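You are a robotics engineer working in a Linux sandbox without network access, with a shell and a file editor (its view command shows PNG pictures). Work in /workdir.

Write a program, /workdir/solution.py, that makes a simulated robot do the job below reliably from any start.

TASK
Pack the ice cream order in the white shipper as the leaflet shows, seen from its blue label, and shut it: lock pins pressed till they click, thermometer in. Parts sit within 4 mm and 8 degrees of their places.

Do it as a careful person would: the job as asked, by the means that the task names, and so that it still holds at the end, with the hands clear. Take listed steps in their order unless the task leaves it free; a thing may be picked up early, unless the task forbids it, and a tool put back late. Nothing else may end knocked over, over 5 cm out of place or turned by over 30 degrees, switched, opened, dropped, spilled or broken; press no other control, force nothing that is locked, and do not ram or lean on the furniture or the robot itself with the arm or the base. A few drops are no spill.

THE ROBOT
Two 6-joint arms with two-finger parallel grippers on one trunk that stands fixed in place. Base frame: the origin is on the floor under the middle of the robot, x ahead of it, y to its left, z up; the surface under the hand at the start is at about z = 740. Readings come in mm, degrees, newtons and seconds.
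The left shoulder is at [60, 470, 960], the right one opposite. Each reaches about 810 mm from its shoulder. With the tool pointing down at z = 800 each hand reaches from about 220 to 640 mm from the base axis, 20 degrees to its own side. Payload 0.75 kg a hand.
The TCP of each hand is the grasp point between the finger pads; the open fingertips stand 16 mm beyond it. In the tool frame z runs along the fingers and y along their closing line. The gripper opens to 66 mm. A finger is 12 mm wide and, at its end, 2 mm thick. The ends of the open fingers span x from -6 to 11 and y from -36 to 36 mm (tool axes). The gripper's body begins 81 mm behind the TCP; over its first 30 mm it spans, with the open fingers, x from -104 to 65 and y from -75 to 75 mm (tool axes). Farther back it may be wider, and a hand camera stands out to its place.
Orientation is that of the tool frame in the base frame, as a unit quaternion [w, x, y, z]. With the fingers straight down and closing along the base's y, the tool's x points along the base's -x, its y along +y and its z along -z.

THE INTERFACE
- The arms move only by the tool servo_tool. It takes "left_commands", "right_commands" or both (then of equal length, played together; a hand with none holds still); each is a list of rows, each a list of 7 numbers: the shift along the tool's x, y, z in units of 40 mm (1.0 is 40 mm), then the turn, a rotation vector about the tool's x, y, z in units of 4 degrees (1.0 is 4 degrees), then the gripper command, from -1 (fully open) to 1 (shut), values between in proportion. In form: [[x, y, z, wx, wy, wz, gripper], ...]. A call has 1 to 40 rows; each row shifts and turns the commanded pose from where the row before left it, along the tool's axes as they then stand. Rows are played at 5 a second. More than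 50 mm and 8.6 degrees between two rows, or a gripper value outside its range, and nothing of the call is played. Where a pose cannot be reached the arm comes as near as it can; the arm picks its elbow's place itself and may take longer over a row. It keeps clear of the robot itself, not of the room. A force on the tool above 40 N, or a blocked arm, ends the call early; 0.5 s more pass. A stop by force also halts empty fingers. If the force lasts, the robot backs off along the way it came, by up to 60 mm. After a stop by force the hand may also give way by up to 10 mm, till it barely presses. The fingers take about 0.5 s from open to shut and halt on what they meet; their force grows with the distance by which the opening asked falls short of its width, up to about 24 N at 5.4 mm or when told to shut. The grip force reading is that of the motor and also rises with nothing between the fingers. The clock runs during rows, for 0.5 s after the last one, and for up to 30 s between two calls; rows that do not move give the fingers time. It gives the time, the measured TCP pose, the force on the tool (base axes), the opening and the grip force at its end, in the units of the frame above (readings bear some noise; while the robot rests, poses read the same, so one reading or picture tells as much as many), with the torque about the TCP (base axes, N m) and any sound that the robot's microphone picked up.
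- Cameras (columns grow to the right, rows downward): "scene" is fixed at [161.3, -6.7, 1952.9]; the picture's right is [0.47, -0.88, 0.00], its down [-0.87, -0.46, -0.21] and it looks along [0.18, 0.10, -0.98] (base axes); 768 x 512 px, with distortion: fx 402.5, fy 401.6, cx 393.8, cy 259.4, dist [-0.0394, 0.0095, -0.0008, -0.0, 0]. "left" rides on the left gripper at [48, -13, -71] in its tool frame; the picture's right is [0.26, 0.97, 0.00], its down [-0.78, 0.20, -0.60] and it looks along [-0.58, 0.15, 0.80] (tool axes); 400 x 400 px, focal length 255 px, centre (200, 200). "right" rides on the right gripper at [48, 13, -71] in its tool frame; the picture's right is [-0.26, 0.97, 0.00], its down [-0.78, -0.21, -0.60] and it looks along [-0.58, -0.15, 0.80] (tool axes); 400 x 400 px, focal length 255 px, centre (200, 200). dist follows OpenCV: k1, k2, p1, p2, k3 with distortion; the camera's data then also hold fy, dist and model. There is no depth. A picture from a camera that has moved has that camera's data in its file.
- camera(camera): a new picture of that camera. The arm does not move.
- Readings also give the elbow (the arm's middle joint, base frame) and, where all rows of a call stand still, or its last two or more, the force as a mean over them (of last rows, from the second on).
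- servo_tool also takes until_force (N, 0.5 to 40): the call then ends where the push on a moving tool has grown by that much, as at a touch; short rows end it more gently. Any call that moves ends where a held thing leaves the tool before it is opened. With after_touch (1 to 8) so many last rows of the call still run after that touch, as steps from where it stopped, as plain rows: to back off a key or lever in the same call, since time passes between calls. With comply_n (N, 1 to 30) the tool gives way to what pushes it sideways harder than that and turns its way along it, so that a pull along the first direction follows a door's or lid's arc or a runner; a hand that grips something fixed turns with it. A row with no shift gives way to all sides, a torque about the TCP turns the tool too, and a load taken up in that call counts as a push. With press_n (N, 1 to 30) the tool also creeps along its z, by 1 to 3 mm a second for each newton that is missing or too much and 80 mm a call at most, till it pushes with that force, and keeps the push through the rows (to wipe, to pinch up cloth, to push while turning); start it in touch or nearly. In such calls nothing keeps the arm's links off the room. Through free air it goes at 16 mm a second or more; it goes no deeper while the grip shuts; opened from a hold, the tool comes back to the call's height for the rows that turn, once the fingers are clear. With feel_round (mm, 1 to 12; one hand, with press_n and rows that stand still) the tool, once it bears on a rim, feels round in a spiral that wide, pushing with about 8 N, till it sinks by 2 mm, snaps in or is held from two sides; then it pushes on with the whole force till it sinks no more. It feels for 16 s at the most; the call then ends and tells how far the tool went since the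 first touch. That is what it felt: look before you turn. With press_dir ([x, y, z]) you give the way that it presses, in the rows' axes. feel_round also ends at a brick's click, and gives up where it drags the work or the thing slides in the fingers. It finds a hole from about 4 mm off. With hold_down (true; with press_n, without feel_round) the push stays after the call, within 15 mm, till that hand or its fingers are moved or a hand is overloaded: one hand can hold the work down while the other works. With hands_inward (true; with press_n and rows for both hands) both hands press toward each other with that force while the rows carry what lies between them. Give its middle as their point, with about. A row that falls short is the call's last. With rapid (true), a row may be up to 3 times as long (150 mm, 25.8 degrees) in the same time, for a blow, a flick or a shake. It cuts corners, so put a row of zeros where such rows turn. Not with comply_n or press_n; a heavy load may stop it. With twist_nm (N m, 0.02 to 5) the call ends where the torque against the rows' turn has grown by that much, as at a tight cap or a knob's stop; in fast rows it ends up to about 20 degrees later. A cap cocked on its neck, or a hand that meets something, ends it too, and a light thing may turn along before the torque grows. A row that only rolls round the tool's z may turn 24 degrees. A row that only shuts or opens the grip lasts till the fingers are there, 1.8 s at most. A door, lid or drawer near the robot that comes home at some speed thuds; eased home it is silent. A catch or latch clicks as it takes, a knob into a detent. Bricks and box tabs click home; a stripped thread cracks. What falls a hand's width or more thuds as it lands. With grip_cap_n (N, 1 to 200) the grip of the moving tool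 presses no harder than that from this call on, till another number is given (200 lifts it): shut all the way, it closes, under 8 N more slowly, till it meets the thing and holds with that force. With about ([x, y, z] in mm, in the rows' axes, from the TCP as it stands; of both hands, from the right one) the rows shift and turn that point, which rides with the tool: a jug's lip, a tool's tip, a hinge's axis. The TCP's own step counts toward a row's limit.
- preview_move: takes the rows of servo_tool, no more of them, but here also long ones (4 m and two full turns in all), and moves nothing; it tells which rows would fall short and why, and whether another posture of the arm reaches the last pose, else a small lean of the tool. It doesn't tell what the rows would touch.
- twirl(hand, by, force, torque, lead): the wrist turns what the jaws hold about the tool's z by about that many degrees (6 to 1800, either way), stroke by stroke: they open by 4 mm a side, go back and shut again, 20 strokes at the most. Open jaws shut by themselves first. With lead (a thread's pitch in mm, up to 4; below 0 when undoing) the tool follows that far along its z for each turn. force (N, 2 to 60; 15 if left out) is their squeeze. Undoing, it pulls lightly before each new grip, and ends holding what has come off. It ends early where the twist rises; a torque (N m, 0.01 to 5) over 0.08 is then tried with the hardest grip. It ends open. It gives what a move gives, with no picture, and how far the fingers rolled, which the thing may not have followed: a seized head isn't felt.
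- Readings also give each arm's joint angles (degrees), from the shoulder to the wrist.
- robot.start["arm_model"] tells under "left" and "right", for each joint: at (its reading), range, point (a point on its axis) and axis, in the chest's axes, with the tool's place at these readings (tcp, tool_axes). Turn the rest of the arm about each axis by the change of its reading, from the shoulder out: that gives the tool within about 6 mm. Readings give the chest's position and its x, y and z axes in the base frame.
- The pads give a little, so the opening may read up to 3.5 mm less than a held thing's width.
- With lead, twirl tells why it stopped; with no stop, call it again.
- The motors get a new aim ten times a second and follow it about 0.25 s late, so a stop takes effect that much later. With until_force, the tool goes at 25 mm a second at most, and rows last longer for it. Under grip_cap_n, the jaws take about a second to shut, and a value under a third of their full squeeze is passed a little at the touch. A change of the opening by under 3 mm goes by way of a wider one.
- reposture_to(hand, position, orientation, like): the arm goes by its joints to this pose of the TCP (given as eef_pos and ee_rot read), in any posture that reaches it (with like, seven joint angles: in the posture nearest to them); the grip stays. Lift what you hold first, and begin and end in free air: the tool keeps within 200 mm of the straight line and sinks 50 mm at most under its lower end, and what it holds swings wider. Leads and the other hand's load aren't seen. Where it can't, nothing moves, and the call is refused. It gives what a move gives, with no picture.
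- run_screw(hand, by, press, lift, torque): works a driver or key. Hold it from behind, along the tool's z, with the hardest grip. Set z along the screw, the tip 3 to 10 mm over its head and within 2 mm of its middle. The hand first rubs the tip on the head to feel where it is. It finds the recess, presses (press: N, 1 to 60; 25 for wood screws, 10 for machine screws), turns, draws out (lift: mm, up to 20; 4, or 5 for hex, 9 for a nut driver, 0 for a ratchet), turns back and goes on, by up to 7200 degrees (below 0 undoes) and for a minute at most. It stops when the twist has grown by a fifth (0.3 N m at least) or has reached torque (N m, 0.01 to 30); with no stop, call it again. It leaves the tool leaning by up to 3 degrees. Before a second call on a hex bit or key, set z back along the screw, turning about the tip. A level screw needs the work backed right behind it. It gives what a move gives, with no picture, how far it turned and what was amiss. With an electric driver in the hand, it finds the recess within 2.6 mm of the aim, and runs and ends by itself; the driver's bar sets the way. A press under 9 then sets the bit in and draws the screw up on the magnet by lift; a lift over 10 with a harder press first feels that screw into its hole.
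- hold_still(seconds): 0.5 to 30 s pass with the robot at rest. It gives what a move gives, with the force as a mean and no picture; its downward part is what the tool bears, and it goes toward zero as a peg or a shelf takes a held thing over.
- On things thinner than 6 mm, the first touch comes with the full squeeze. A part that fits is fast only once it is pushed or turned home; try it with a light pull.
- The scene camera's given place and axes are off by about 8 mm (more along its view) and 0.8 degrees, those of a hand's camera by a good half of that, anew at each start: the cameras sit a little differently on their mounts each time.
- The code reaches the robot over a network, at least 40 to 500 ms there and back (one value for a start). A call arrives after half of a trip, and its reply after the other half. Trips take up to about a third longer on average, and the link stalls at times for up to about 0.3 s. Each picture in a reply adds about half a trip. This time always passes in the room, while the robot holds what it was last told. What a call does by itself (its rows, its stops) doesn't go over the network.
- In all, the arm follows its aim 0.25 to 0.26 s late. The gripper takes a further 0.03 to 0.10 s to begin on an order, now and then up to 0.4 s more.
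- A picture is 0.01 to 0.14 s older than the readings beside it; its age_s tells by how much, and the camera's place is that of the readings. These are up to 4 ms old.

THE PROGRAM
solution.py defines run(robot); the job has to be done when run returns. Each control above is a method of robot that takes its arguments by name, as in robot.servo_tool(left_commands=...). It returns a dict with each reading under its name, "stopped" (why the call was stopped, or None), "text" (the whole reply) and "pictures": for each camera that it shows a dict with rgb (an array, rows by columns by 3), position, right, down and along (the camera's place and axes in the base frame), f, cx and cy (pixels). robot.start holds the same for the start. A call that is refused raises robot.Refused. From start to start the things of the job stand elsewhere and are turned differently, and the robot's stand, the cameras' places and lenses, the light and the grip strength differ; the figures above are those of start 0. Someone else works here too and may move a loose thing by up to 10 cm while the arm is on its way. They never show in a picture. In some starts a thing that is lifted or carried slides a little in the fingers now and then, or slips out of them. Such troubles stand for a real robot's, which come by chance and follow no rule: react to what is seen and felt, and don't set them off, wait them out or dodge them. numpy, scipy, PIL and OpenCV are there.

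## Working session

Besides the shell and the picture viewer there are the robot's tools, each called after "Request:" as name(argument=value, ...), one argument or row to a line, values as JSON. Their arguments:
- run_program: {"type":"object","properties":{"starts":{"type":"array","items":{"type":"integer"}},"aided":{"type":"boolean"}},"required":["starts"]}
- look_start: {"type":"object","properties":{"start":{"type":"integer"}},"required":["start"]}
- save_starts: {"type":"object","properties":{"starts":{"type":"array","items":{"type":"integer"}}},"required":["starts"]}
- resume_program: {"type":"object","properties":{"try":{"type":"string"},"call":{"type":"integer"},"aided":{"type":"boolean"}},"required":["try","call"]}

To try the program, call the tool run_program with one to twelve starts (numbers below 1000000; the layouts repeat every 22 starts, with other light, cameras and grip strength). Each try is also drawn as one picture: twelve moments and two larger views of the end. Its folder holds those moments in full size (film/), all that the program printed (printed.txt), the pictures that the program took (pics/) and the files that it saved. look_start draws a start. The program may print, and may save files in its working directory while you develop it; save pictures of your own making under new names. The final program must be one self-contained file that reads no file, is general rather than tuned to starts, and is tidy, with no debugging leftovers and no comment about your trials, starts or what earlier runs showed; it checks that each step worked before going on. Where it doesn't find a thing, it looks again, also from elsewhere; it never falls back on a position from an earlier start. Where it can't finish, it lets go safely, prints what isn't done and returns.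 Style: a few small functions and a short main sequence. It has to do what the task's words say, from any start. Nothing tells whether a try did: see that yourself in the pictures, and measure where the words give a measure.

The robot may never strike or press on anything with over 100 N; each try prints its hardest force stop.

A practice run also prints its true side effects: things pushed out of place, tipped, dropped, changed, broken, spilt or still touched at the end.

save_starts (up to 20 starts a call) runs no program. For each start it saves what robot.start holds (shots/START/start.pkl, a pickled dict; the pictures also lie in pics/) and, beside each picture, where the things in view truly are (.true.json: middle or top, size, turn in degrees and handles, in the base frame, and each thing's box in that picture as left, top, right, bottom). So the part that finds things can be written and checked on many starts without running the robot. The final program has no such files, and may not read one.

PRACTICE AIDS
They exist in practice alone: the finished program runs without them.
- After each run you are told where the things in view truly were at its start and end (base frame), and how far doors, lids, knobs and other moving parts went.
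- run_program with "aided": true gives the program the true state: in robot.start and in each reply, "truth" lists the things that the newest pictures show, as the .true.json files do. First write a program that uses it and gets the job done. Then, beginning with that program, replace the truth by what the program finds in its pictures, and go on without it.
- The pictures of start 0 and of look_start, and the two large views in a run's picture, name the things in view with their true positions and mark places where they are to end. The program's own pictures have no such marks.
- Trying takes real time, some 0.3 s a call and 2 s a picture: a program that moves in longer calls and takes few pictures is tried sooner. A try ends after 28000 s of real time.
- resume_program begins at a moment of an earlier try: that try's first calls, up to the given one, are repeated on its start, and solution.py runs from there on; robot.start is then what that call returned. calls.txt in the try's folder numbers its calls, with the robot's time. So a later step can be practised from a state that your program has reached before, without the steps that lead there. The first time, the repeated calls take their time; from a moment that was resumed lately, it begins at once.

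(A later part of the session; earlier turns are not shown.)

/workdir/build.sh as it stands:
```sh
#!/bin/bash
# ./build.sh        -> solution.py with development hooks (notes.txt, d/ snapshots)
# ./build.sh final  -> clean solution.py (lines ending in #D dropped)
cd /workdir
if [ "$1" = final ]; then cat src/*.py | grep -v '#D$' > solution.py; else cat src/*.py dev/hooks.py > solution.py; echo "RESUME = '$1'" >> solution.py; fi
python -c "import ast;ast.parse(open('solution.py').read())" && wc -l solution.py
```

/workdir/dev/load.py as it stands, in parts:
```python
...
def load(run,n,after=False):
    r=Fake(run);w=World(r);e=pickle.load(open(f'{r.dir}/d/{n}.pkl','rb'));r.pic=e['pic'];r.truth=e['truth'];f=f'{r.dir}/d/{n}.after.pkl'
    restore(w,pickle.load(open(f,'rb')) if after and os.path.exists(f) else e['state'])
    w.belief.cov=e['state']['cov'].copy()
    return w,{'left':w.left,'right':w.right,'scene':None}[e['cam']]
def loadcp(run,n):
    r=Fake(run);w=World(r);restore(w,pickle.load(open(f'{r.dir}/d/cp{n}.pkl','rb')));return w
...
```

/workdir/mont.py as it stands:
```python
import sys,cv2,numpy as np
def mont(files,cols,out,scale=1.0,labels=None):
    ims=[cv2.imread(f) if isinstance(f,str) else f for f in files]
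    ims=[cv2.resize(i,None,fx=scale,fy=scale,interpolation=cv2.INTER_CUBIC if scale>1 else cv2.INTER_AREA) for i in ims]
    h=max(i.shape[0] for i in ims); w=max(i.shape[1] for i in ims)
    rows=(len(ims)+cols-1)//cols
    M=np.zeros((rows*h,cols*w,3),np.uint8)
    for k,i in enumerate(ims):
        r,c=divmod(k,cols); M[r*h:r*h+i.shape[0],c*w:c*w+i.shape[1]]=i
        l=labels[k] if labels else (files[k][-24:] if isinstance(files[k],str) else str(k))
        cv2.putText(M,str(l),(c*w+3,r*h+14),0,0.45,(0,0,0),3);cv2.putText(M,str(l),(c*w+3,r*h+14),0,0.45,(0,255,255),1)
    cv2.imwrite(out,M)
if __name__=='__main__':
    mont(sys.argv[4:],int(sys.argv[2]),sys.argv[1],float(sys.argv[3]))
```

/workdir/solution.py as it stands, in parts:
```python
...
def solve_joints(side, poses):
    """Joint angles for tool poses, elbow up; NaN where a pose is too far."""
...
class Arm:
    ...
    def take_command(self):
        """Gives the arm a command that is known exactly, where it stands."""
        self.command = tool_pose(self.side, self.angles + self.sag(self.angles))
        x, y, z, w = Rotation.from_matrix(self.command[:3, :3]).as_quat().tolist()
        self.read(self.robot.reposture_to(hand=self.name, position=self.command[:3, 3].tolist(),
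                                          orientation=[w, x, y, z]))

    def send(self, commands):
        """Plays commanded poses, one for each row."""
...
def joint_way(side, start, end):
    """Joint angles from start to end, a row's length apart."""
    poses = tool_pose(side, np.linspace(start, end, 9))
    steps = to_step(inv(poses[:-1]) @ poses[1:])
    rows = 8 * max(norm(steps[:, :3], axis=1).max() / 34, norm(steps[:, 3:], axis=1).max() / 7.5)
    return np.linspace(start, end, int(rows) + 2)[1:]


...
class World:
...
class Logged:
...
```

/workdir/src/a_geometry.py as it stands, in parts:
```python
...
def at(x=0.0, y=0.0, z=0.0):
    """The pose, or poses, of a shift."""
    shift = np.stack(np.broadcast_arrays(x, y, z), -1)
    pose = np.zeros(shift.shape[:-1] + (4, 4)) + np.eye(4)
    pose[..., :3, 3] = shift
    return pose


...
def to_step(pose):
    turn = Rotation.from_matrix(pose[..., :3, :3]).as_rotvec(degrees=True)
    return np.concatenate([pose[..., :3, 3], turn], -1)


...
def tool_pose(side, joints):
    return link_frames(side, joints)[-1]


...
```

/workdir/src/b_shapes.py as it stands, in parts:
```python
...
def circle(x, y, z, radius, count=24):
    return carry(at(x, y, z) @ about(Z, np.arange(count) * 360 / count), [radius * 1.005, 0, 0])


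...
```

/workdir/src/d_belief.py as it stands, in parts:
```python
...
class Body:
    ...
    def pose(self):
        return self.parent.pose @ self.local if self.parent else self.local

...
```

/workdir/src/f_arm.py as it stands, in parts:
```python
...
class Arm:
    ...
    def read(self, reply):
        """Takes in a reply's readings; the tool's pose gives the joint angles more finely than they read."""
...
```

View /workdir/tmp/a.png

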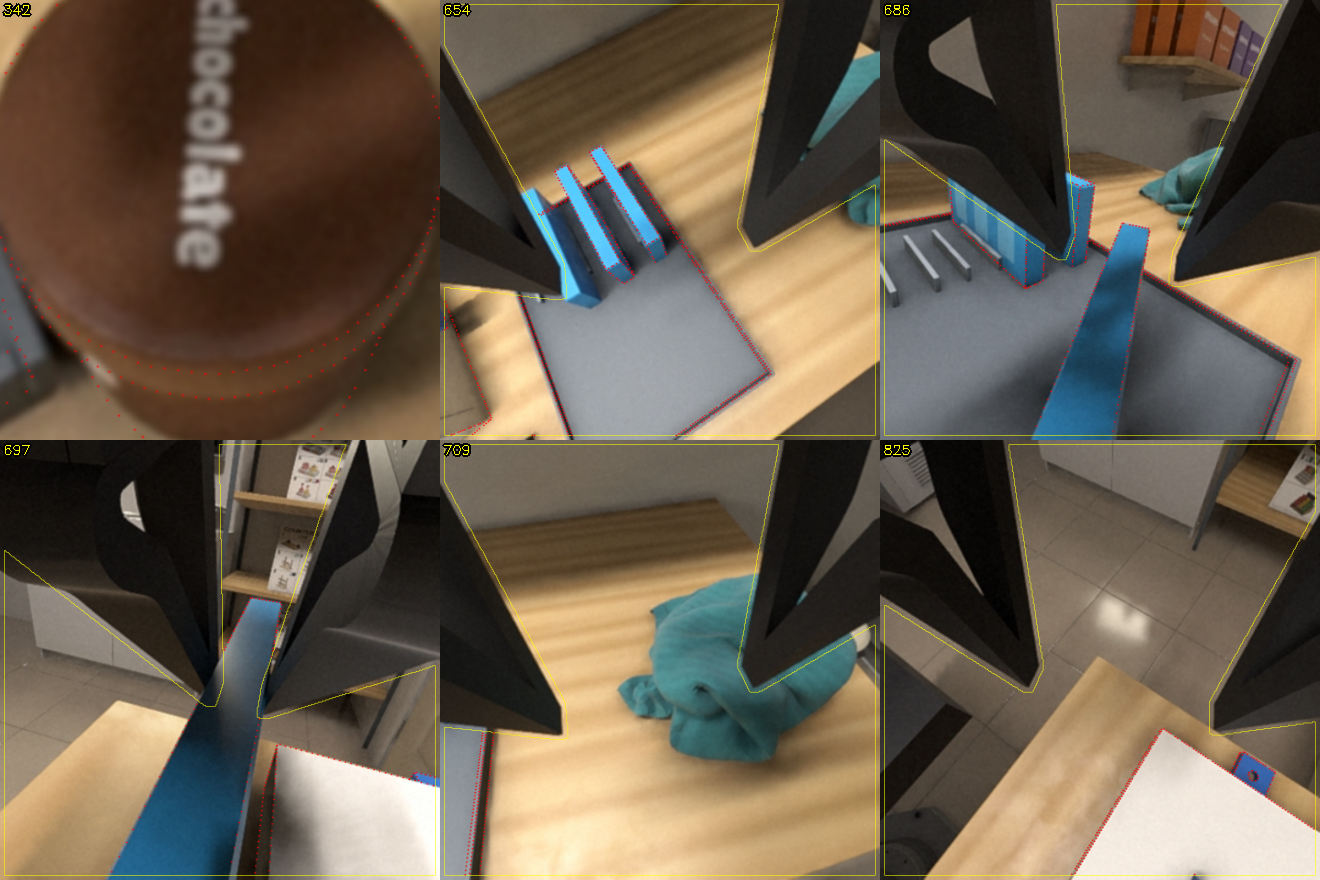

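```bash
cd /workdir && cat > dev/m.py <<'EOF'
exec(open('/workdir/dev/load.py').read())
np.set_printoptions(precision=1)
for run in sys.argv[1:]:
    M=pickle.load(open(f'runs/{run}/d/moves.pkl','rb'));print(run,len(M));c=0
    for k,(side,learn,start,want,got,ways,sag,fr) in enumerate(M):
        e=(tool_pose(side,got)-tool_pose(side,want))[:3,3]
        if learn and norm(e)>7 and c<9: c+=1;print(k,side,'want',want.round(),'err',got-want,e)
EOF
python dev/m.py 017_start5 017_start12 017_start4| sed 's/  */ /g'; python - <<'EOF'
exec(open('/workdir/dev/load.py').read())
for run,n in (('017_start0',694),('017_start4',965),('017_start4',967),('017_start5',643),('017_start5',644),('017_start12',739),('017_start12',791)):
    w=loadcp(run,n);print(run,n,[(a.angles.round().tolist(),a.pose[:3,3].round().tolist(),a.held and a.held.name) for a in w.arms])
EOF
```

```text
017_start5 674
54 1 want [10. 39. 73. -5. 58. 21.] err [ 0. 0.9 0.1 0. -0.1 0.1] [-1.9 -0.2 -8.6]
82 1 want [30. 49. 54. -2. 75. 39.] err [ 0. 0.7 0.1 -0. -0.3 -0.2] [-0.5 0.4 -7.1]
115 1 want [26. 62. 28. 6. 98. 36.] err [ 0.1 -0.7 0. -0.2 -0. 0.1] [ 0.8 -1.3 7. ]
116 1 want [26. 62. 28. 7. 97. 36.] err [ 0.1 0.4 -2. -0.1 1.1 0.1] [ 2. -1.6 6.6]
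119 1 want [26. 63. 28. 7. 97. 36.] err [-0. 0.2 -2.4 0. 1.3 0.1] [ 3.3 -1.2 9.9]
145 1 want [30. 47. 55. -3. 75. 39.] err [ 0.1 0.7 0.1 -0. -0.1 0. ] [-1.5 -0.4 -6.8]
230 1 want [ 52. 63. 37. 3. 60. -10.] err [ 0.1 -0.3 -0.8 0. 0.3 -0.1] [ 1. -3.3 8.3]
231 1 want [54. 56. 39. -4. 65. 9.] err [-0.1 0.7 -0.1 0.3 -0.1 -0.3] [-0.2 0.8 -7.1]
232 1 want [54. 61. 35. -4. 64. 9.] err [ 0.1 0.5 0.5 0.3 -0.4 -0.1] [-2.5 0.5 -8.4]
017_start12 472
29 1 want [-1. 52. 49. 4. 77. 2.] err [-0. 0.7 0.3 -0. -0.3 0.1] [-1.7 0.1 -8.1]
187 -1 want [26. 52. 54. 2. 72. 7.] err [-0. 0.9 -0. -0.1 -0.4 -0. ] [-0.4 -0.6 -8.3]
194 -1 want [ 51. 59. 26. 1. 101. -4.] err [-0. 0.3 -2.1 -0. 1.1 0.1] [1.4 1.3 7.2]
219 1 want [ 18. 58. 30. 3. 89. -16.] err [-0.1 0.9 0.4 -0.1 -0.4 -0.2] [ -0.7 1.8 -11.7]
231 1 want [ 18. 57. 27. 4. 94. -16.] err [-0. -0.5 -1.6 -0.1 0.7 0.4] [ 2.5 -0.4 14. ]
255 1 want [ 42. 62. 31. -19. 64. 50.] err [-0. 1. -0.6 0.3 0.4 -0.3] [-1. 0.6 -8.2]
257 1 want [ 42. 62. 33. -19. 62. 51.] err [ 0.1 0.4 0.7 0.1 -0.3 0.3] [-2.8 -0. -8.4]
260 1 want [ 1. 56. 29. 33. 87. -76.] err [ 0.1 1.7 -1.2 -0.5 0.5 0.7] [ 0.3 0.3 -12.3]
283 1 want [ 50. 58. 37. -31. 60. 62.] err [ 0.2 0.4 0.6 0.4 -0.2 0.4] [-3.6 -1. -9.4]
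017_start4 605
4 1 want [ 33. 30. 50. -18. 74. -115.] err [0. 0.5 0.3 0.2 0.2 0.1] [-0.5 -0.3 -7.5]
110 1 want [ 60. 57. 48. 5. 45. -10.] err [-0. 0.4 0.7 -0.2 -0.5 0.4] [-1. 2.6 -8.5]
128 -1 want [15. 49. 60. -1. 61. 4.] err [ 0. 1.2 -0.7 -0.1 0.4 0.1] [-1. -0.2 -8.9]
319 -1 want [ 44. 45. 37. 25. 59. -56.] err [-0. 0.1 1. 0.2 -0.5 -0.3] [-0.3 -0.2 -7.3]
385 -1 want [ 46. 62. 36. -32. 57. 56.] err [ 0. 1.3 -0.2 0. -0.2 0.4] [ -1.4 -0.3 -13.5]
395 1 want [ 58. 54. 36. 9. 72. -32.] err [ 0.1 0.4 0.6 0. -0.3 -0.1] [-1.6 1. -8.1]
398 1 want [ 58. 58. 38. 10. 67. -33.] err [ 0. 0.4 0.8 -0. -0.3 -0.1] [-1.6 2.3 -9.2]
421 -1 want [ 40. 56. 43. -21. 60. 46.] err [ 0. 1.1 0.6 0.3 -0.6 0.1] [ -2.6 -0.6 -15.3]
434 1 want [ 55. 53. 50. 19. 53. -42.] err [-0. 0.7 0.4 -0.2 -0.4 -0. ] [ -0.2 2.2 -10.2]
017_start0 694 [([56.0, 52.0, 47.0, 5.0, 61.0, -14.0], [399.0, -64.0, 858.0], 'ice brick'), ([4.0, -15.0, 121.0, 1.0, 72.0, 2.0], [326.0, -448.0, 982.0], None)]
017_start4 965 [([1.0, 32.0, 76.0, 9.0, 77.0, -84.0], [537.0, 434.0, 897.0], 'lock pin'), ([68.0, 37.0, 36.0, -8.0, 61.0, -3.0], [330.0, 134.0, 1109.0], None)]
017_start4 967 [([9.0, 31.0, 69.0, 7.0, 85.0, -70.0], [531.0, 372.0, 935.0], 'lock pin'), ([4.0, -14.0, 121.0, 1.0, 74.0, 2.0], [330.0, -449.0, 977.0], None)]
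017_start5 643 [([5.0, -16.0, 121.0, -1.0, 73.0, 5.0], [327.0, 450.0, 984.0], None), ([47.0, 58.0, 28.0, -27.0, 70.0, 51.0], [572.0, -54.0, 928.0], 'ice brick')]
017_start5 644 [([5.0, -16.0, 121.0, -1.0, 73.0, 5.0], [327.0, 450.0, 984.0], None), ([47.0, 56.0, 28.0, -26.0, 76.0, 48.0], [560.0, -65.0, 943.0], 'ice brick')]
017_start12 739 [([23.0, 56.0, 40.0, 21.0, 72.0, -61.0], [597.0, 173.0, 855.0], 'lock pin'), ([41.0, 44.0, 34.0, 18.0, 69.0, -22.0], [508.0, 6.0, 1043.0], None)]
017_start12 791 [([18.0, -4.0, 151.0, 104.0, 28.0, -176.0], [322.0, 274.0, 877.0], None), ([52.0, 30.0, 69.0, 28.0, 50.0, -20.0], [366.0, 52.0, 982.0], None)]
```

```bash
cd /workdir && cat > dev/m2.py <<'EOF'
exec(open('/workdir/dev/load.py').read())
import matplotlib;matplotlib.use('Agg');import matplotlib.pyplot as plt
runs=sys.argv[1:];fig,ax=plt.subplots(len(runs),4,figsize=(16,3.3*len(runs)),squeeze=False)
for i,run in enumerate(runs):
    M=[m for m in pickle.load(open(f'runs/{run}/d/moves.pkl','rb')) if m[0]==1 and m[1]]
    start,want,got,ways,sag,fr=(np.array([m[k] for m in M]) for k in range(2,8))
    lag=got-want-sag-ways*fr
    lever=1.5*np.sin(np.radians(want[:,1]+11))+np.sin(np.radians(want[:,1]+want[:,2]))
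    ax[i,0].scatter(lever,lag[:,1],c=ways[:,1],s=8,cmap='coolwarm');ax[i,0].set_title(run+' shoulder lag v lever')
    ax[i,1].scatter(want[:,2],lag[:,2],c=ways[:,2],s=8,cmap='coolwarm');ax[i,1].set_title('elbow lag v elbow')
    ax[i,2].scatter(range(len(M)),lag[:,1],c=ways[:,1],s=8,cmap='coolwarm');ax[i,2].set_title('shoulder lag v time')
    ax[i,3].scatter(range(len(M)),lag[:,4],c=ways[:,4],s=8,cmap='coolwarm');ax[i,3].set_title('wrist lag v time')
plt.tight_layout();plt.savefig('tmp/a.png',dpi=85)
EOF
python dev/m2.py 017_start5 017_start12 017_start4 2>&1 | tail -3
```

```text
    import matplotlib;matplotlib.use('Agg');import matplotlib.pyplot as plt
    ^^^^^^^^^^^^^^^^^
ModuleNotFoundError: No module named 'matplotlib'
```

View /workdir/tmp/a.png

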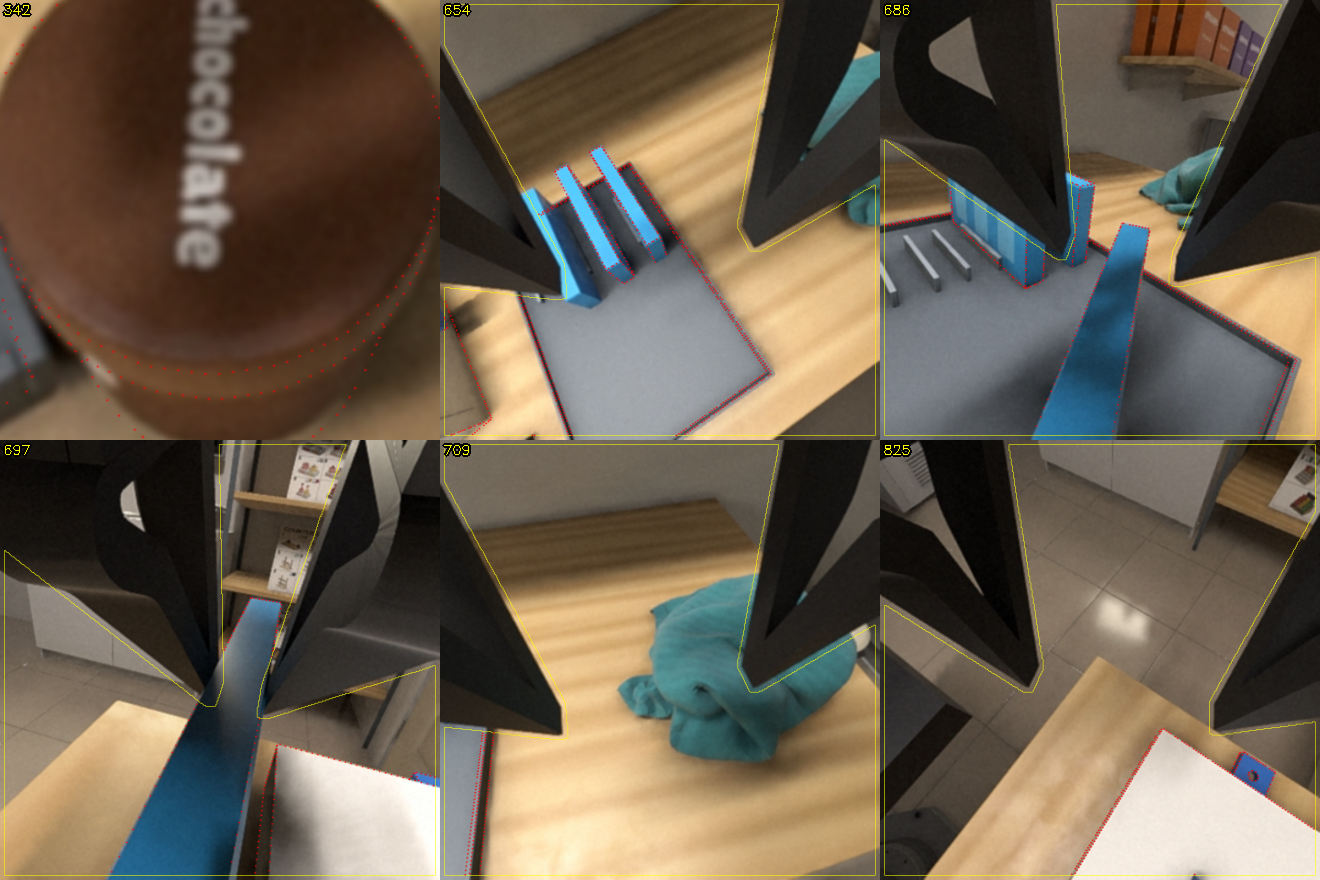

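```bash
cd /workdir && rm tmp/a.png; cat >> dev/load.py <<'EOF'
def scatter(x,y,c,title,w=400,h=260):
    im=np.full((h,w,3),255,np.uint8);x=np.array(x,float);y=np.array(y,float);(x0,x1),(y0,y1)=(x.min(),x.max()),np.percentile(y,[0.3,99.7])
    for a,b,k in zip(x,y,c): cv2.circle(im,(int(40+(a-x0)/(x1-x0)*(w-50)),int(h-20-(b-y0)/(y1-y0)*(h-40))),2,(0,0,220) if k>0 else (220,0,0) if k<0 else (0,160,0),-1)
    for t,p in ((title,(60,12)),('%.1f'%y1,(0,24)),('%.1f'%y0,(0,h-20)),('%.1f'%((y0+y1)/2),(0,h//2)),('%.1f'%x0,(35,h-4)),('%.1f'%x1,(w-45,h-4))): cv2.putText(im,t,p,0,.42,(0,0,0))
    return im
EOF
cat > dev/m2.py <<'EOF'
exec(open('/workdir/dev/load.py').read())
rows=[]
for i,run in enumerate(sys.argv[1:]):
    M=[m for m in pickle.load(open(f'runs/{run}/d/moves.pkl','rb')) if m[0]==1 and m[1]]
    start,want,got,ways,sag,fr=(np.array([m[k] for m in M]) for k in range(2,8))
    lag=got-want-sag-ways*fr;n=range(len(M))
    lever=1.5*np.sin(np.radians(want[:,1]+11))+np.sin(np.radians(want[:,1]+want[:,2]))
    rows.append(np.hstack([scatter(lever,lag[:,1],ways[:,1],run+' shoulder v lever'),scatter(want[:,2],lag[:,2],ways[:,2],'elbow v elbow'),scatter(n,lag[:,1],ways[:,1],'shoulder v time'),scatter(want[:,2],lag[:,4],ways[:,4],'wrist v elbow')]))
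cv2.imwrite('tmp/a.png',np.vstack(rows))
EOF
python dev/m2.py 017_start5 017_start12 017_start4 2>&1 | tail -3
```

```text
(no output)
```

View /workdir/tmp/a.png

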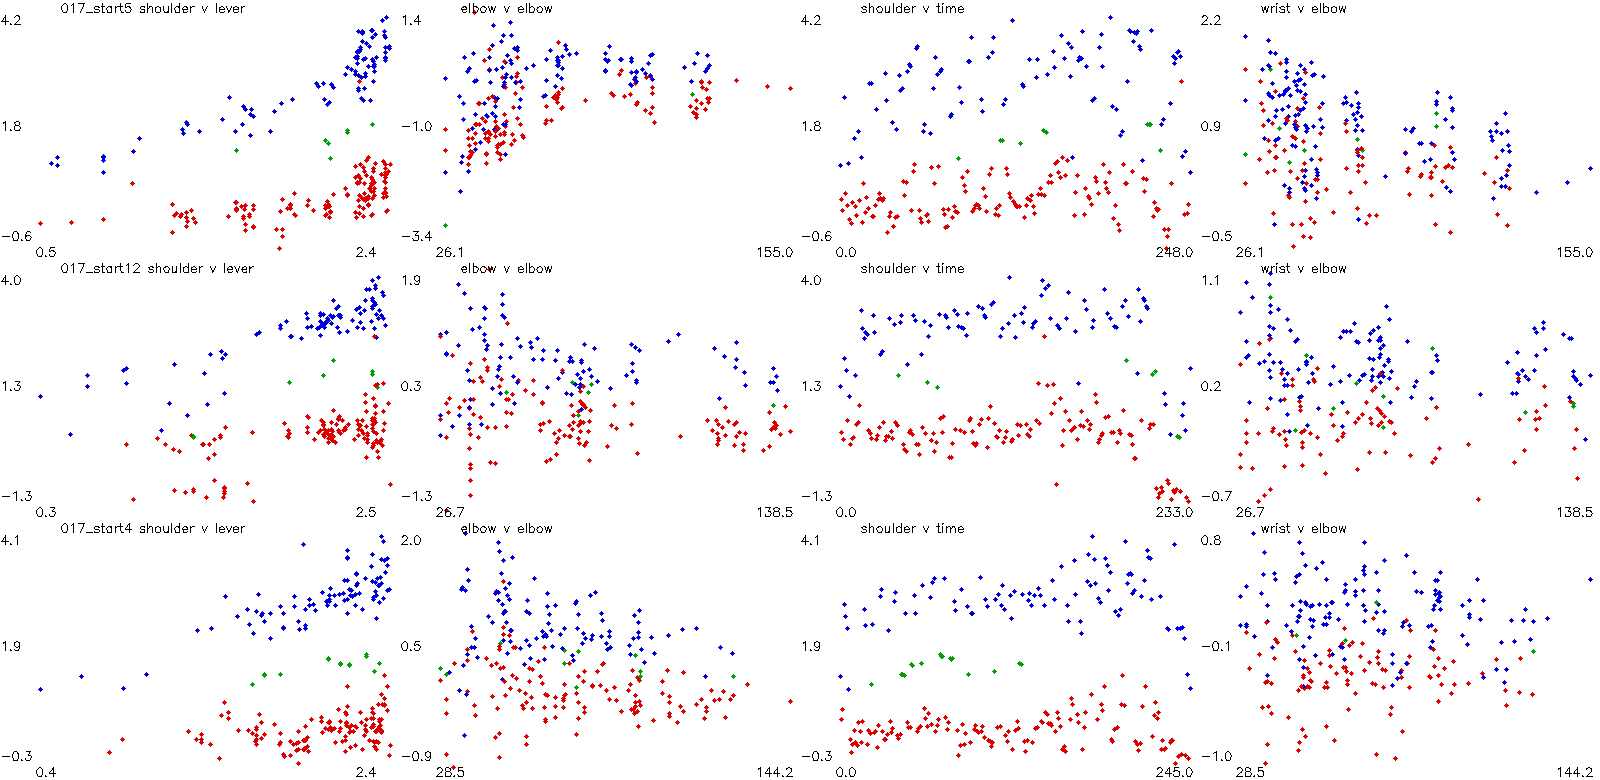

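```bash
cd /workdir && cat > dev/m3.py <<'EOF'
exec(open('/workdir/dev/load.py').read())
def jac(side,q):
    P=tool_pose(side,q);return (to_step(at(*-P[:3,3])@tool_pose(side,q+0.01*np.eye(6))@inv(P)@at(*P[:3,3]))/0.01).T
def feats(side,q,ways):
    s=np.sin(np.radians([q[1]+11,q[1]+q[2]]));J=jac(side,q);P=tool_pose(side,q)
    tau=-J[2]/8.7
    lev=tau.copy();lev[1]=0.6*(1.5*s[0]+s[1])/2.3+0.4*tau[1];lev[2]=.5*s[1]*.6+.5*tau[2]
    return np.hstack([np.eye(6),np.diag(lev),-np.diag(ways),-np.diag(ways*abs(lev)),inv(J)]),J
rows=[]
for run in sys.argv[1:]:
  for side in (1,):
    M=[m for m in pickle.load(open(f'runs/{run}/d/moves.pkl','rb')) if m[0]==side and m[1]][:150]
    start,want,got,ways,sag,fr=(np.array([m[k] for m in M]) for k in range(2,8))
    lag=got-want-sag-ways*fr
    F,J=map(np.array,zip(*[feats(side,q,w) for q,w in zip(want,ways)]))
    prior=np.r_[[.2]*6,[1]*6,[.5]*6,[1]*6,[5]*3,[1]*3]
    A=F[ways!=0]*prior;c=np.linalg.solve(A.T@A/.04+np.eye(30),A.T@lag[ways!=0]/.04)*prior
    res=(lag-F@c)*(ways!=0);print(run,side);print(c.reshape(5,6));print('res',res.std(0),'old',(got-want).std(0))
    print('cart',np.einsum('nij,nj->ni',J,res).std(0),'old',np.einsum('nij,nj->ni',J,got-want).std(0))
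    d=np.log10(abs(want-start)+.01)
    rows.append(np.hstack([scatter(d[:,1],res[:,1],ways[:,1],'sh res v log travel'),scatter(d[:,2],res[:,2],ways[:,2],'elbow res v log travel'),scatter(res[:,2],res[:,4],ways[:,4],'wrist res v elbow res'),scatter(range(len(M)),res[:,4],ways[:,4],'wrist res v time')]))
cv2.imwrite('tmp/a.png',np.vstack(rows))
EOF
python dev/m3.py 017_start5 017_start12 017_start4 2>&1 | sed 's/  */ /g'
```

```text
017_start5 1
[[-0.07 -0.26 0.09 0.05 0.13 0.19]
 [ 0. 1.55 0.65 0.75 0.89 0. ]
 [ 0.1 0.34 0.08 0.16 0.25 0.19]
 [-0. 0.95 0.51 0.29 0.06 -0. ]
 [-0.04 -0.77 -0.34 0.23 0.12 -0.18]]
res [0.12 0.24 0.41 0.18 0.36 0.23] old [0.11 0.35 0.49 0.21 0.32 0.23]
cart [0.96 1.02 2.1 0.17 0.24 0.18] old [1.12 0.96 3.02 0.19 0.29 0.16]
017_start12 1
[[ 0.01 0.06 -0.23 0.12 0.13 -0.19]
 [ 0. 1.62 0.95 1.58 0.05 -0. ]
 [ 0.15 0.53 0.79 0.15 0.31 0.15]
 [ 0. 0.79 -0.65 -0.55 -0.31 0. ]
 [ 0.43 0.78 -0. 0.04 -0.02 0.1 ]]
res [0.1 0.35 0.42 0.13 0.23 0.19] old [0.1 0.39 0.46 0.18 0.26 0.22]
cart [1.04 0.84 3.69 0.21 0.29 0.14] old [1.15 0.97 4.2 0.27 0.31 0.16]
017_start4 1
[[ 0.05 0.26 0.06 -0.09 -0.01 -0.07]
 [-0. 1.49 0.42 1.13 1.06 0. ]
 [ 0.17 0.39 0.68 0.16 0.23 0.14]
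 [ 0. 0.92 -0.44 -0.34 0.38 0. ]
 [ 0.55 1.18 0.8 0.02 -0.11 0.04]]
res [0.08 0.17 0.29 0.14 0.23 0.17] old [0.09 0.22 0.37 0.17 0.24 0.2 ]
cart [0.76 0.82 1.48 0.14 0.15 0.13] old [1.14 0.86 2.13 0.17 0.23 0.15]
```

View /workdir/tmp/a.png

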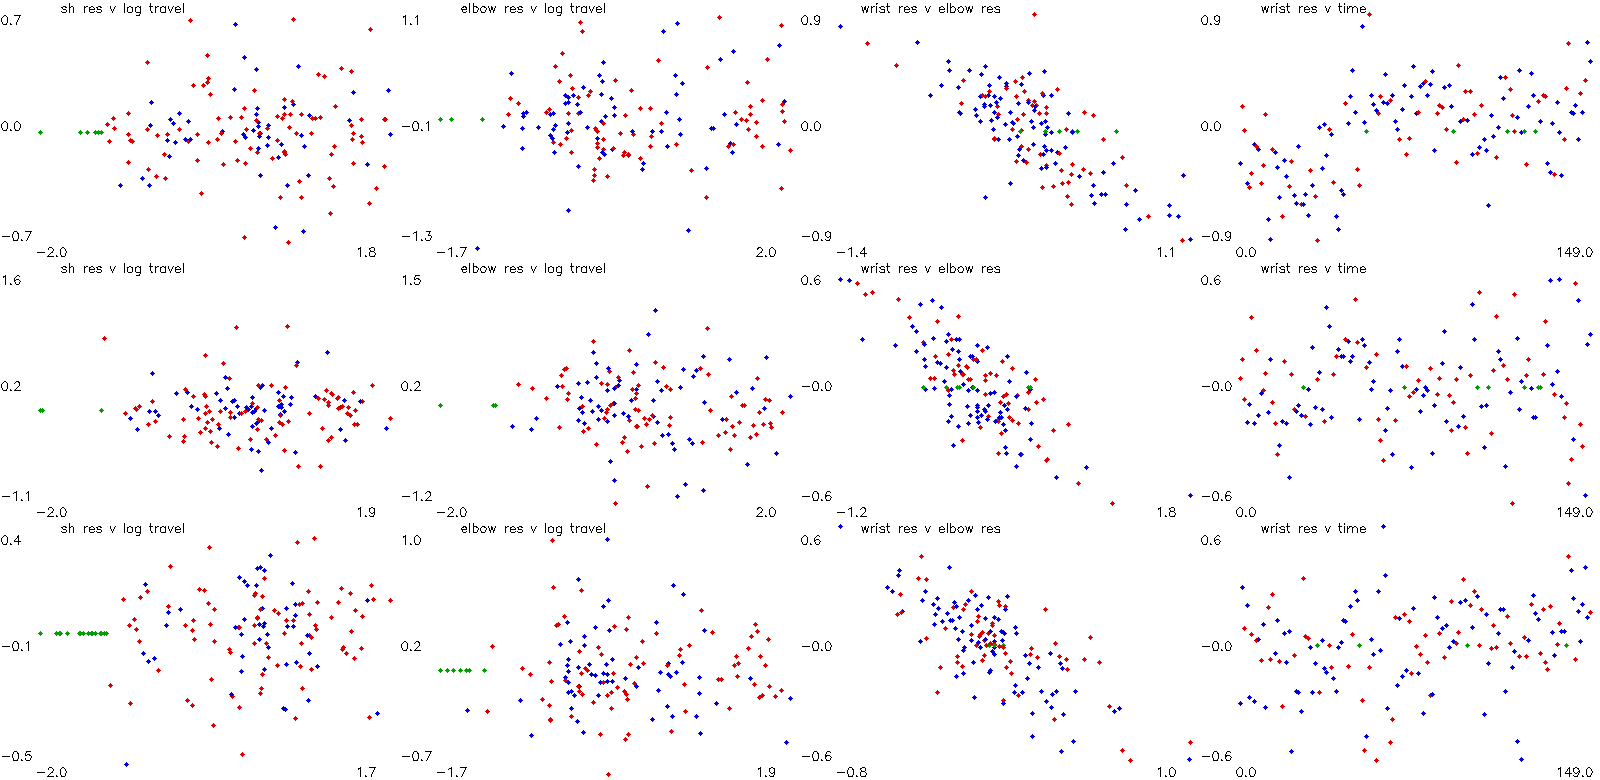

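```bash
cd /workdir && cat > dev/e7.py <<'EOF'

def run(robot):
    robot = Logged(robot); world = World(robot); robot.world = world
    arm = world.left; arm.take_command(); f = open('exp.txt', 'w')
    def go(q, tag='', hold=4):
        q = np.array(q, float)
        try: arm.send(list(tool_pose(1, joint_way(1, solve_joints(1, arm.command), q))) + [tool_pose(1, q)] * hold)
        except Trouble as t: print(t, file=f)
        r = robot.servo_tool(left_commands=[[0, 0, 0, 0, 0, 0, -1]]); arm.read(r)
        print(tag, q[[1, 2, 4]], (arm.angles - q)[[1, 2, 4]], np.round(r['left_contact_force']), file=f, flush=True)
    for e in (70, 60, 50, 45, 40, 35, 30, 27, 24, 21, 24, 27, 30, 35, 40, 45, 50, 60, 70, 60, 50):
        go([10, 70 - e / 2, e, 0, 100 - e / 2, 0], 'radial')
    for e in (49, 48, 47, 46.5, 46, 46.5, 47, 47.5, 48, 49):
        go([10, 45, e, 0, 75, 0], 'elbow')
    print(robot.preview_move(left_commands=[[0, 0, 0, 0, 0, 0, -1]])['text'][:500], file=f)
    print(robot.preview_move(left_commands=[[-1, 0, 0, 0, 0, 0, -1]])['text'][:700], file=f)
EOF
./build.sh; cat dev/e7.py >> solution.py
```

```text
1866 solution.py
```

Request:
run_program(
  starts=[5],
  aided=true,
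)

```text
start 5: the program ran to its end; ended at 91 s after 65 calls; force stops 0; side effects: none; picture: runs/018_start5/film.png
truly, at the start (base frame, mm): insulated shipper middle [590.0, 214.0, 788.0], turned -92.0 degrees; shipper lid middle [509.0, 544.0, 768.0], turned 0.0 degrees; slim ice brick middle [599.0, -40.0, 789.0], turned 0.0 degrees; slim ice brick middle [599.0, -90.0, 789.0], turned 0.0 degrees; slim ice brick middle [599.0, -140.0, 789.0], turned 0.0 degrees; slim ice brick middle [599.0, -190.0, 789.0], turned 0.0 degrees; strawberry ice cream cup middle [391.0, -115.0, 774.0], turned -90.0 degrees; strawberry ice cream cup middle [469.0, -190.0, 774.0], turned -115.0 degrees; chocolate ice cream cup middle [381.0, -314.0, 766.0], turned 72.0 degrees; chocolate ice cream cup middle [571.0, -293.0, 766.0], turned 65.0 degrees; pistachio ice cream cup middle [391.0, -40.0, 774.0], turned -40.0 degrees; pistachio ice cream cup middle [469.0, -115.0, 774.0], turned -65.0 degrees; long card divider middle [406.0, 240.0, 768.0], turned -90.0 degrees; short card divider middle [364.0, 318.0, 768.0], turned -90.0 degrees; short card divider middle [364.0, 162.0, 768.0], turned -90.0 degrees; dial thermometer middle [306.0, 399.0, 769.0], turned -163.0 degrees
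truly, at the end (base frame, mm): insulated shipper middle [590.0, 214.0, 788.0], turned -92.0 degrees; shipper lid middle [509.0, 544.0, 768.0], turned 0.0 degrees; slim ice brick middle [599.0, -40.0, 789.0], turned 0.0 degrees; slim ice brick middle [599.0, -90.0, 789.0], turned 0.0 degrees; slim ice brick middle [599.0, -140.0, 789.0], turned 0.0 degrees; slim ice brick middle [599.0, -190.0, 789.0], turned 0.0 degrees; strawberry ice cream cup middle [391.0, -115.0, 774.0], turned -90.0 degrees; strawberry ice cream cup middle [469.0, -190.0, 774.0], turned -115.0 degrees; chocolate ice cream cup middle [381.0, -314.0, 766.0], turned 72.0 degrees; chocolate ice cream cup middle [571.0, -293.0, 766.0], turned 65.0 degrees; pistachio ice cream cup middle [391.0, -40.0, 774.0], turned -40.0 degrees; pistachio ice cream cup middle [469.0, -115.0, 774.0], turned -65.0 degrees; long card divider middle [406.0, 240.0, 768.0], turned -90.0 degrees; short card divider middle [364.0, 318.0, 768.0], turned -90.0 degrees; short card divider middle [364.0, 162.0, 768.0], turned -90.0 degrees; dial thermometer middle [306.0, 399.0, 769.0], turned -163.0 degrees
```

```bash
cd /workdir && sed 's/  */ /g' runs/018*/exp.txt | head -50
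```

```text
radial [35. 70. 65.] [0.07 0.92 0.42] [-6. 2. 0.]
radial [40. 60. 70.] [ 0.23 0.79 -0.02] [-8. 2. -1.]
radial [45. 50. 75.] [ 0.33 0.76 -0.06] [-9. 1. -1.]
radial [47.5 45. 77.5] [ 0.27 1. -0.17] [-10. 2. -0.]
radial [50. 40. 80.] [ 0.23 1.06 -0.27] [-10. 2. -1.]
radial [52.5 35. 82.5] [0.58 0.36 0.17] [-12. 1. -2.]
radial [55. 30. 85.] [ 0.78 -0.05 0.34] [-12. 2. -1.]
radial [56.5 27. 86.5] [ 0.83 -0.1 0.38] [-10. 2. -0.]
radial [58. 24. 88.] [ 0.8 -0.04 0.34] [-10. 2. -2.]
radial [59.5 21. 89.5] [0.73 0.16 0.12] [-7. 2. -1.]
radial [58. 24. 88.] [2.61 0.19 0.28] [10. -2. -0.]
radial [56.5 27. 86.5] [3.07 0.27 0.18] [13. -2. 0.]
radial [55. 30. 85.] [ 3.2 -0.11 0.48] [15. -3. 0.]
radial [52.5 35. 82.5] [ 3.41 -0.78 0.82] [14. -3. 0.]
radial [50. 40. 80.] [ 3.18 -0.3 0.62] [13. -2. -0.]
radial [47.5 45. 77.5] [2.92 0.17 0.36] [11. -2. -0.]
radial [45. 50. 75.] [2.82 0.29 0.29] [11. -1. -0.]
radial [40. 60. 70.] [2.83 0.01 0.49] [10. -2. -0.]
radial [35. 70. 65.] [ 2.82 -0.01 0.36] [ 8. -1. -1.]
radial [40. 60. 70.] [ 0.29 1. -0.29] [-8. 1. -1.]
radial [45. 50. 75.] [ 0.62 0.62 -0.2 ] [-9. 1. -2.]
elbow [45. 49. 75.] [0.81 0.45 0.03] [-9. 1. -1.]
elbow [45. 48. 75.] [ 0.8 0.92 -0.5 ] [-6. 1. -1.]
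elbow [45. 47. 75.] [0.83 0.34 0.21] [-3. 1. 1.]
elbow [45. 46.5 75. ] [0.86 0.37 0.29] [-7. 2. -1.]
elbow [45. 46. 75.] [0.91 0.25 0.23] [-9. 2. -0.]
elbow [45. 46.5 75. ] [ 0.9 -0.07 0.41] [-5. 1. -1.]
elbow [45. 47. 75.] [ 0.99 -0.22 0.38] [2. 0. 2.]
elbow [45. 47.5 75. ] [1.04 0.2 0.08] [ 3. -1. 1.]
elbow [45. 48. 75.] [ 1.08 -0.22 0.19] [-3. -0. -0.]
elbow [45. 49. 75.] [ 1.1 -0.1 -0. ] [2. 0. 2.]
every row is in reach
left hand would fall short: row 1 (row 1: the arm is stretched; short by 8.0 mm and 0.0 degrees; no clear posture reaches the last pose from here; it does with the tool turned by [-3.0, -15.0, 0.0] degrees about the base axes)
```

```bash
cd /workdir && python - <<'EOF'
exec(open('/workdir/dev/load.py').read())
L=pickle.load(open('runs/008_start8/log.pkl','rb'));D=[]
for e in L:
    if e.get('kind')!='move': continue
    h=e['h'];side=1 if h=='left' else -1;r=e['r']
    q=np.delete(np.array(r[h+'_joint angles'],float),2)
    D.append(tool_pose(side,q)[:3,3]-r[h+'_eef_pos'])
print(np.mean(D,0),np.std(D,0))
EOF
cat > dev/e7.py <<'EOF'

def run(robot):
    robot = Logged(robot); world = World(robot); robot.world = world
    arm = world.left; arm.take_command(); LOG = []
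    def go(qs, tag):
        qs = np.array(qs, float); arm.send(list(tool_pose(1, qs)) + [tool_pose(1, qs[-1])] * 2)
        LOG.append((tag, qs[-1], arm.angles.copy()))
    q0 = np.array([10, 40, 60, 0, 65, 0.])
    for tag, d, kick in (('down', [0, .1, 0, 0, 0, 0], 0), ('out', [0, .15, -.2, 0, .1, 0], 0), ('outkick', [0, .15, -.2, 0, .1, 0], 3), ('big', [0, .6, -.8, 0, .4, 0], 0)):
        go([q0 - 20 * np.array(d) / max(d) * .15], 'x'); go([q0], 'x')
        for k in range(1, 26):
            q = q0 + k * np.array(d)
            go([q + [0, 0, 0, 0, 0, kick], q], tag)
    pickle.dump(LOG, open('log.pkl', 'wb'))
EOF
./build.sh; cat dev/e7.py >> solution.py
```

```text
[-0.08  0.04  0.04] [0.22 0.25 0.27]
1866 solution.py
```

Request:
run_program(
  starts=[5],
  aided=true,
)

```text
start 5: the program ran to its end; ended at 174 s after 109 calls; force stops 0; side effects: none; picture: runs/019_start5/film.png
truly, at the start (base frame, mm): insulated shipper middle [590.0, 214.0, 788.0], turned -92.0 degrees; shipper lid middle [509.0, 544.0, 768.0], turned 0.0 degrees; slim ice brick middle [599.0, -40.0, 789.0], turned 0.0 degrees; slim ice brick middle [599.0, -90.0, 789.0], turned 0.0 degrees; slim ice brick middle [599.0, -140.0, 789.0], turned 0.0 degrees; slim ice brick middle [599.0, -190.0, 789.0], turned 0.0 degrees; strawberry ice cream cup middle [391.0, -115.0, 774.0], turned -90.0 degrees; strawberry ice cream cup middle [469.0, -190.0, 774.0], turned -115.0 degrees; chocolate ice cream cup middle [381.0, -314.0, 766.0], turned 72.0 degrees; chocolate ice cream cup middle [571.0, -293.0, 766.0], turned 65.0 degrees; pistachio ice cream cup middle [391.0, -40.0, 774.0], turned -40.0 degrees; pistachio ice cream cup middle [469.0, -115.0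, 774.0], turned -65.0 degrees; long card divider middle [406.0, 240.0, 768.0], turned -90.0 degrees; short card divider middle [364.0, 318.0, 768.0], turned -90.0 degrees; short card divider middle [364.0, 162.0, 768.0], turned -90.0 degrees; dial thermometer middle [306.0, 399.0, 769.0], turned -163.0 degrees
truly, at the end (base frame, mm): insulated shipper middle [590.0, 214.0, 788.0], turned -92.0 degrees; shipper lid middle [509.0, 544.0, 768.0], turned 0.0 degrees; slim ice brick middle [599.0, -40.0, 789.0], turned 0.0 degrees; slim ice brick middle [599.0, -90.0, 789.0], turned 0.0 degrees; slim ice brick middle [599.0, -140.0, 789.0], turned 0.0 degrees; slim ice brick middle [599.0, -190.0, 789.0], turned 0.0 degrees; strawberry ice cream cup middle [391.0, -115.0, 774.0], turned -90.0 degrees; strawberry ice cream cup middle [469.0, -190.0, 774.0], turned -115.0 degrees; chocolate ice cream cup middle [381.0, -314.0, 766.0], turned 72.0 degrees; chocolate ice cream cup middle [571.0, -293.0, 766.0], turned 65.0 degrees; pistachio ice cream cup middle [391.0, -40.0, 774.0], turned -40.0 degrees; pistachio ice cream cup middle [469.0, -115.0, 774.0], turned -65.0 degrees; long card divider middle [406.0, 240.0, 768.0], turned -90.0 degrees; short card divider middle [364.0, 318.0, 768.0], turned -90.0 degrees; short card divider middle [364.0, 162.0, 768.0], turned -90.0 degrees; dial thermometer middle [306.0, 399.0, 769.0], turned -163.0 degrees
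```

```bash
cd /workdir && python - <<'EOF' | sed 's/  */ /g'
exec(open('/workdir/dev/load.py').read())
L=pickle.load(open(glob.glob('runs/019*')[0]+'/log.pkl','rb'))
np.set_printoptions(linewidth=300)
for tag in ('down','out','outkick','big'):
    D=np.array([g-q for t,q,g in L if t==tag]);print(tag);print((D[:,[0,1,2,4]].T*100).round().astype(int))
EOF
```

```text
down
[[ 13 12 10 8 9 6 7 7 8 7 7 6 5 5 2 2 1 2 2 0 -1 0 1 0 -1]
 [ 51 44 36 33 25 17 32 28 58 50 55 49 41 34 29 19 28 33 26 20 13 6 14 19 11]
 [ -1 12 19 28 50 70 70 69 37 38 38 38 48 49 46 97 93 82 81 83 83 109 111 107 106]
 [ 30 15 10 -2 -22 -40 -21 -21 -3 -4 -4 -3 -14 -13 -13 -43 -36 -32 -34 -39 -41 -64 -62 -62 -64]]
out
[[ -10 -7 -8 -8 -5 -6 -6 -6 -6 -5 -6 -6 -6 -5 -6 -6 -5 -5 -7 -8 -7 -6 -5 -5 -5]
 [ 10 -1 -7 -2 26 14 31 17 6 8 -6 26 33 23 27 15 3 -4 -8 9 19 9 7 -4 -11]
 [ 129 145 159 163 104 117 102 119 135 150 170 118 118 127 134 147 165 177 191 154 130 140 158 169 183]
 [ -52 -63 -69 -77 -30 -38 -40 -52 -59 -69 -82 -51 -62 -65 -76 -84 -93 -105 -109 -69 -64 -70 -85 -92 -100]]
outkick
[[ -6 -6 -5 -6 -3 -3 -3 -3 -5 -6 -2 -3 -3 -3 -2 -3 -3 -1 0 -1 1 0 -1 -2 -3]
 [ 29 32 33 24 42 30 16 21 9 11 13 20 12 3 2 13 6 18 12 26 28 15 4 14 4]
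 [119 118 109 120 88 107 129 121 140 139 132 119 131 152 160 132 144 150 148 119 120 140 156 136 151]
 [-44 -43 -32 -43 -22 -34 -42 -40 -53 -41 -48 -40 -57 -70 -68 -49 -55 -60 -60 -30 -44 -54 -53 -55 -49]]
big
[[ -1 -2 0 -4 -6 -5 -3 -3 -5 -4 -5 -4 -8 -6 -5 -8 -9 -7 -6 -7 -5 -3 -3 -3 -5]
 [ -16 -19 1 -24 -6 -13 -36 -23 -3 -21 -20 -64 -40 -6 -51 -16 -31 -36 -43 1 -20 -10 -49 -31 -55]
 [ 179 194 163 191 173 188 237 202 178 221 214 285 224 170 247 199 234 244 254 172 211 189 259 235 271]
 [ -81 -89 -79 -83 -78 -82 -124 -97 -92 -111 -98 -137 -104 -73 -113 -92 -134 -138 -134 -60 -89 -72 -114 -104 -132]]
```

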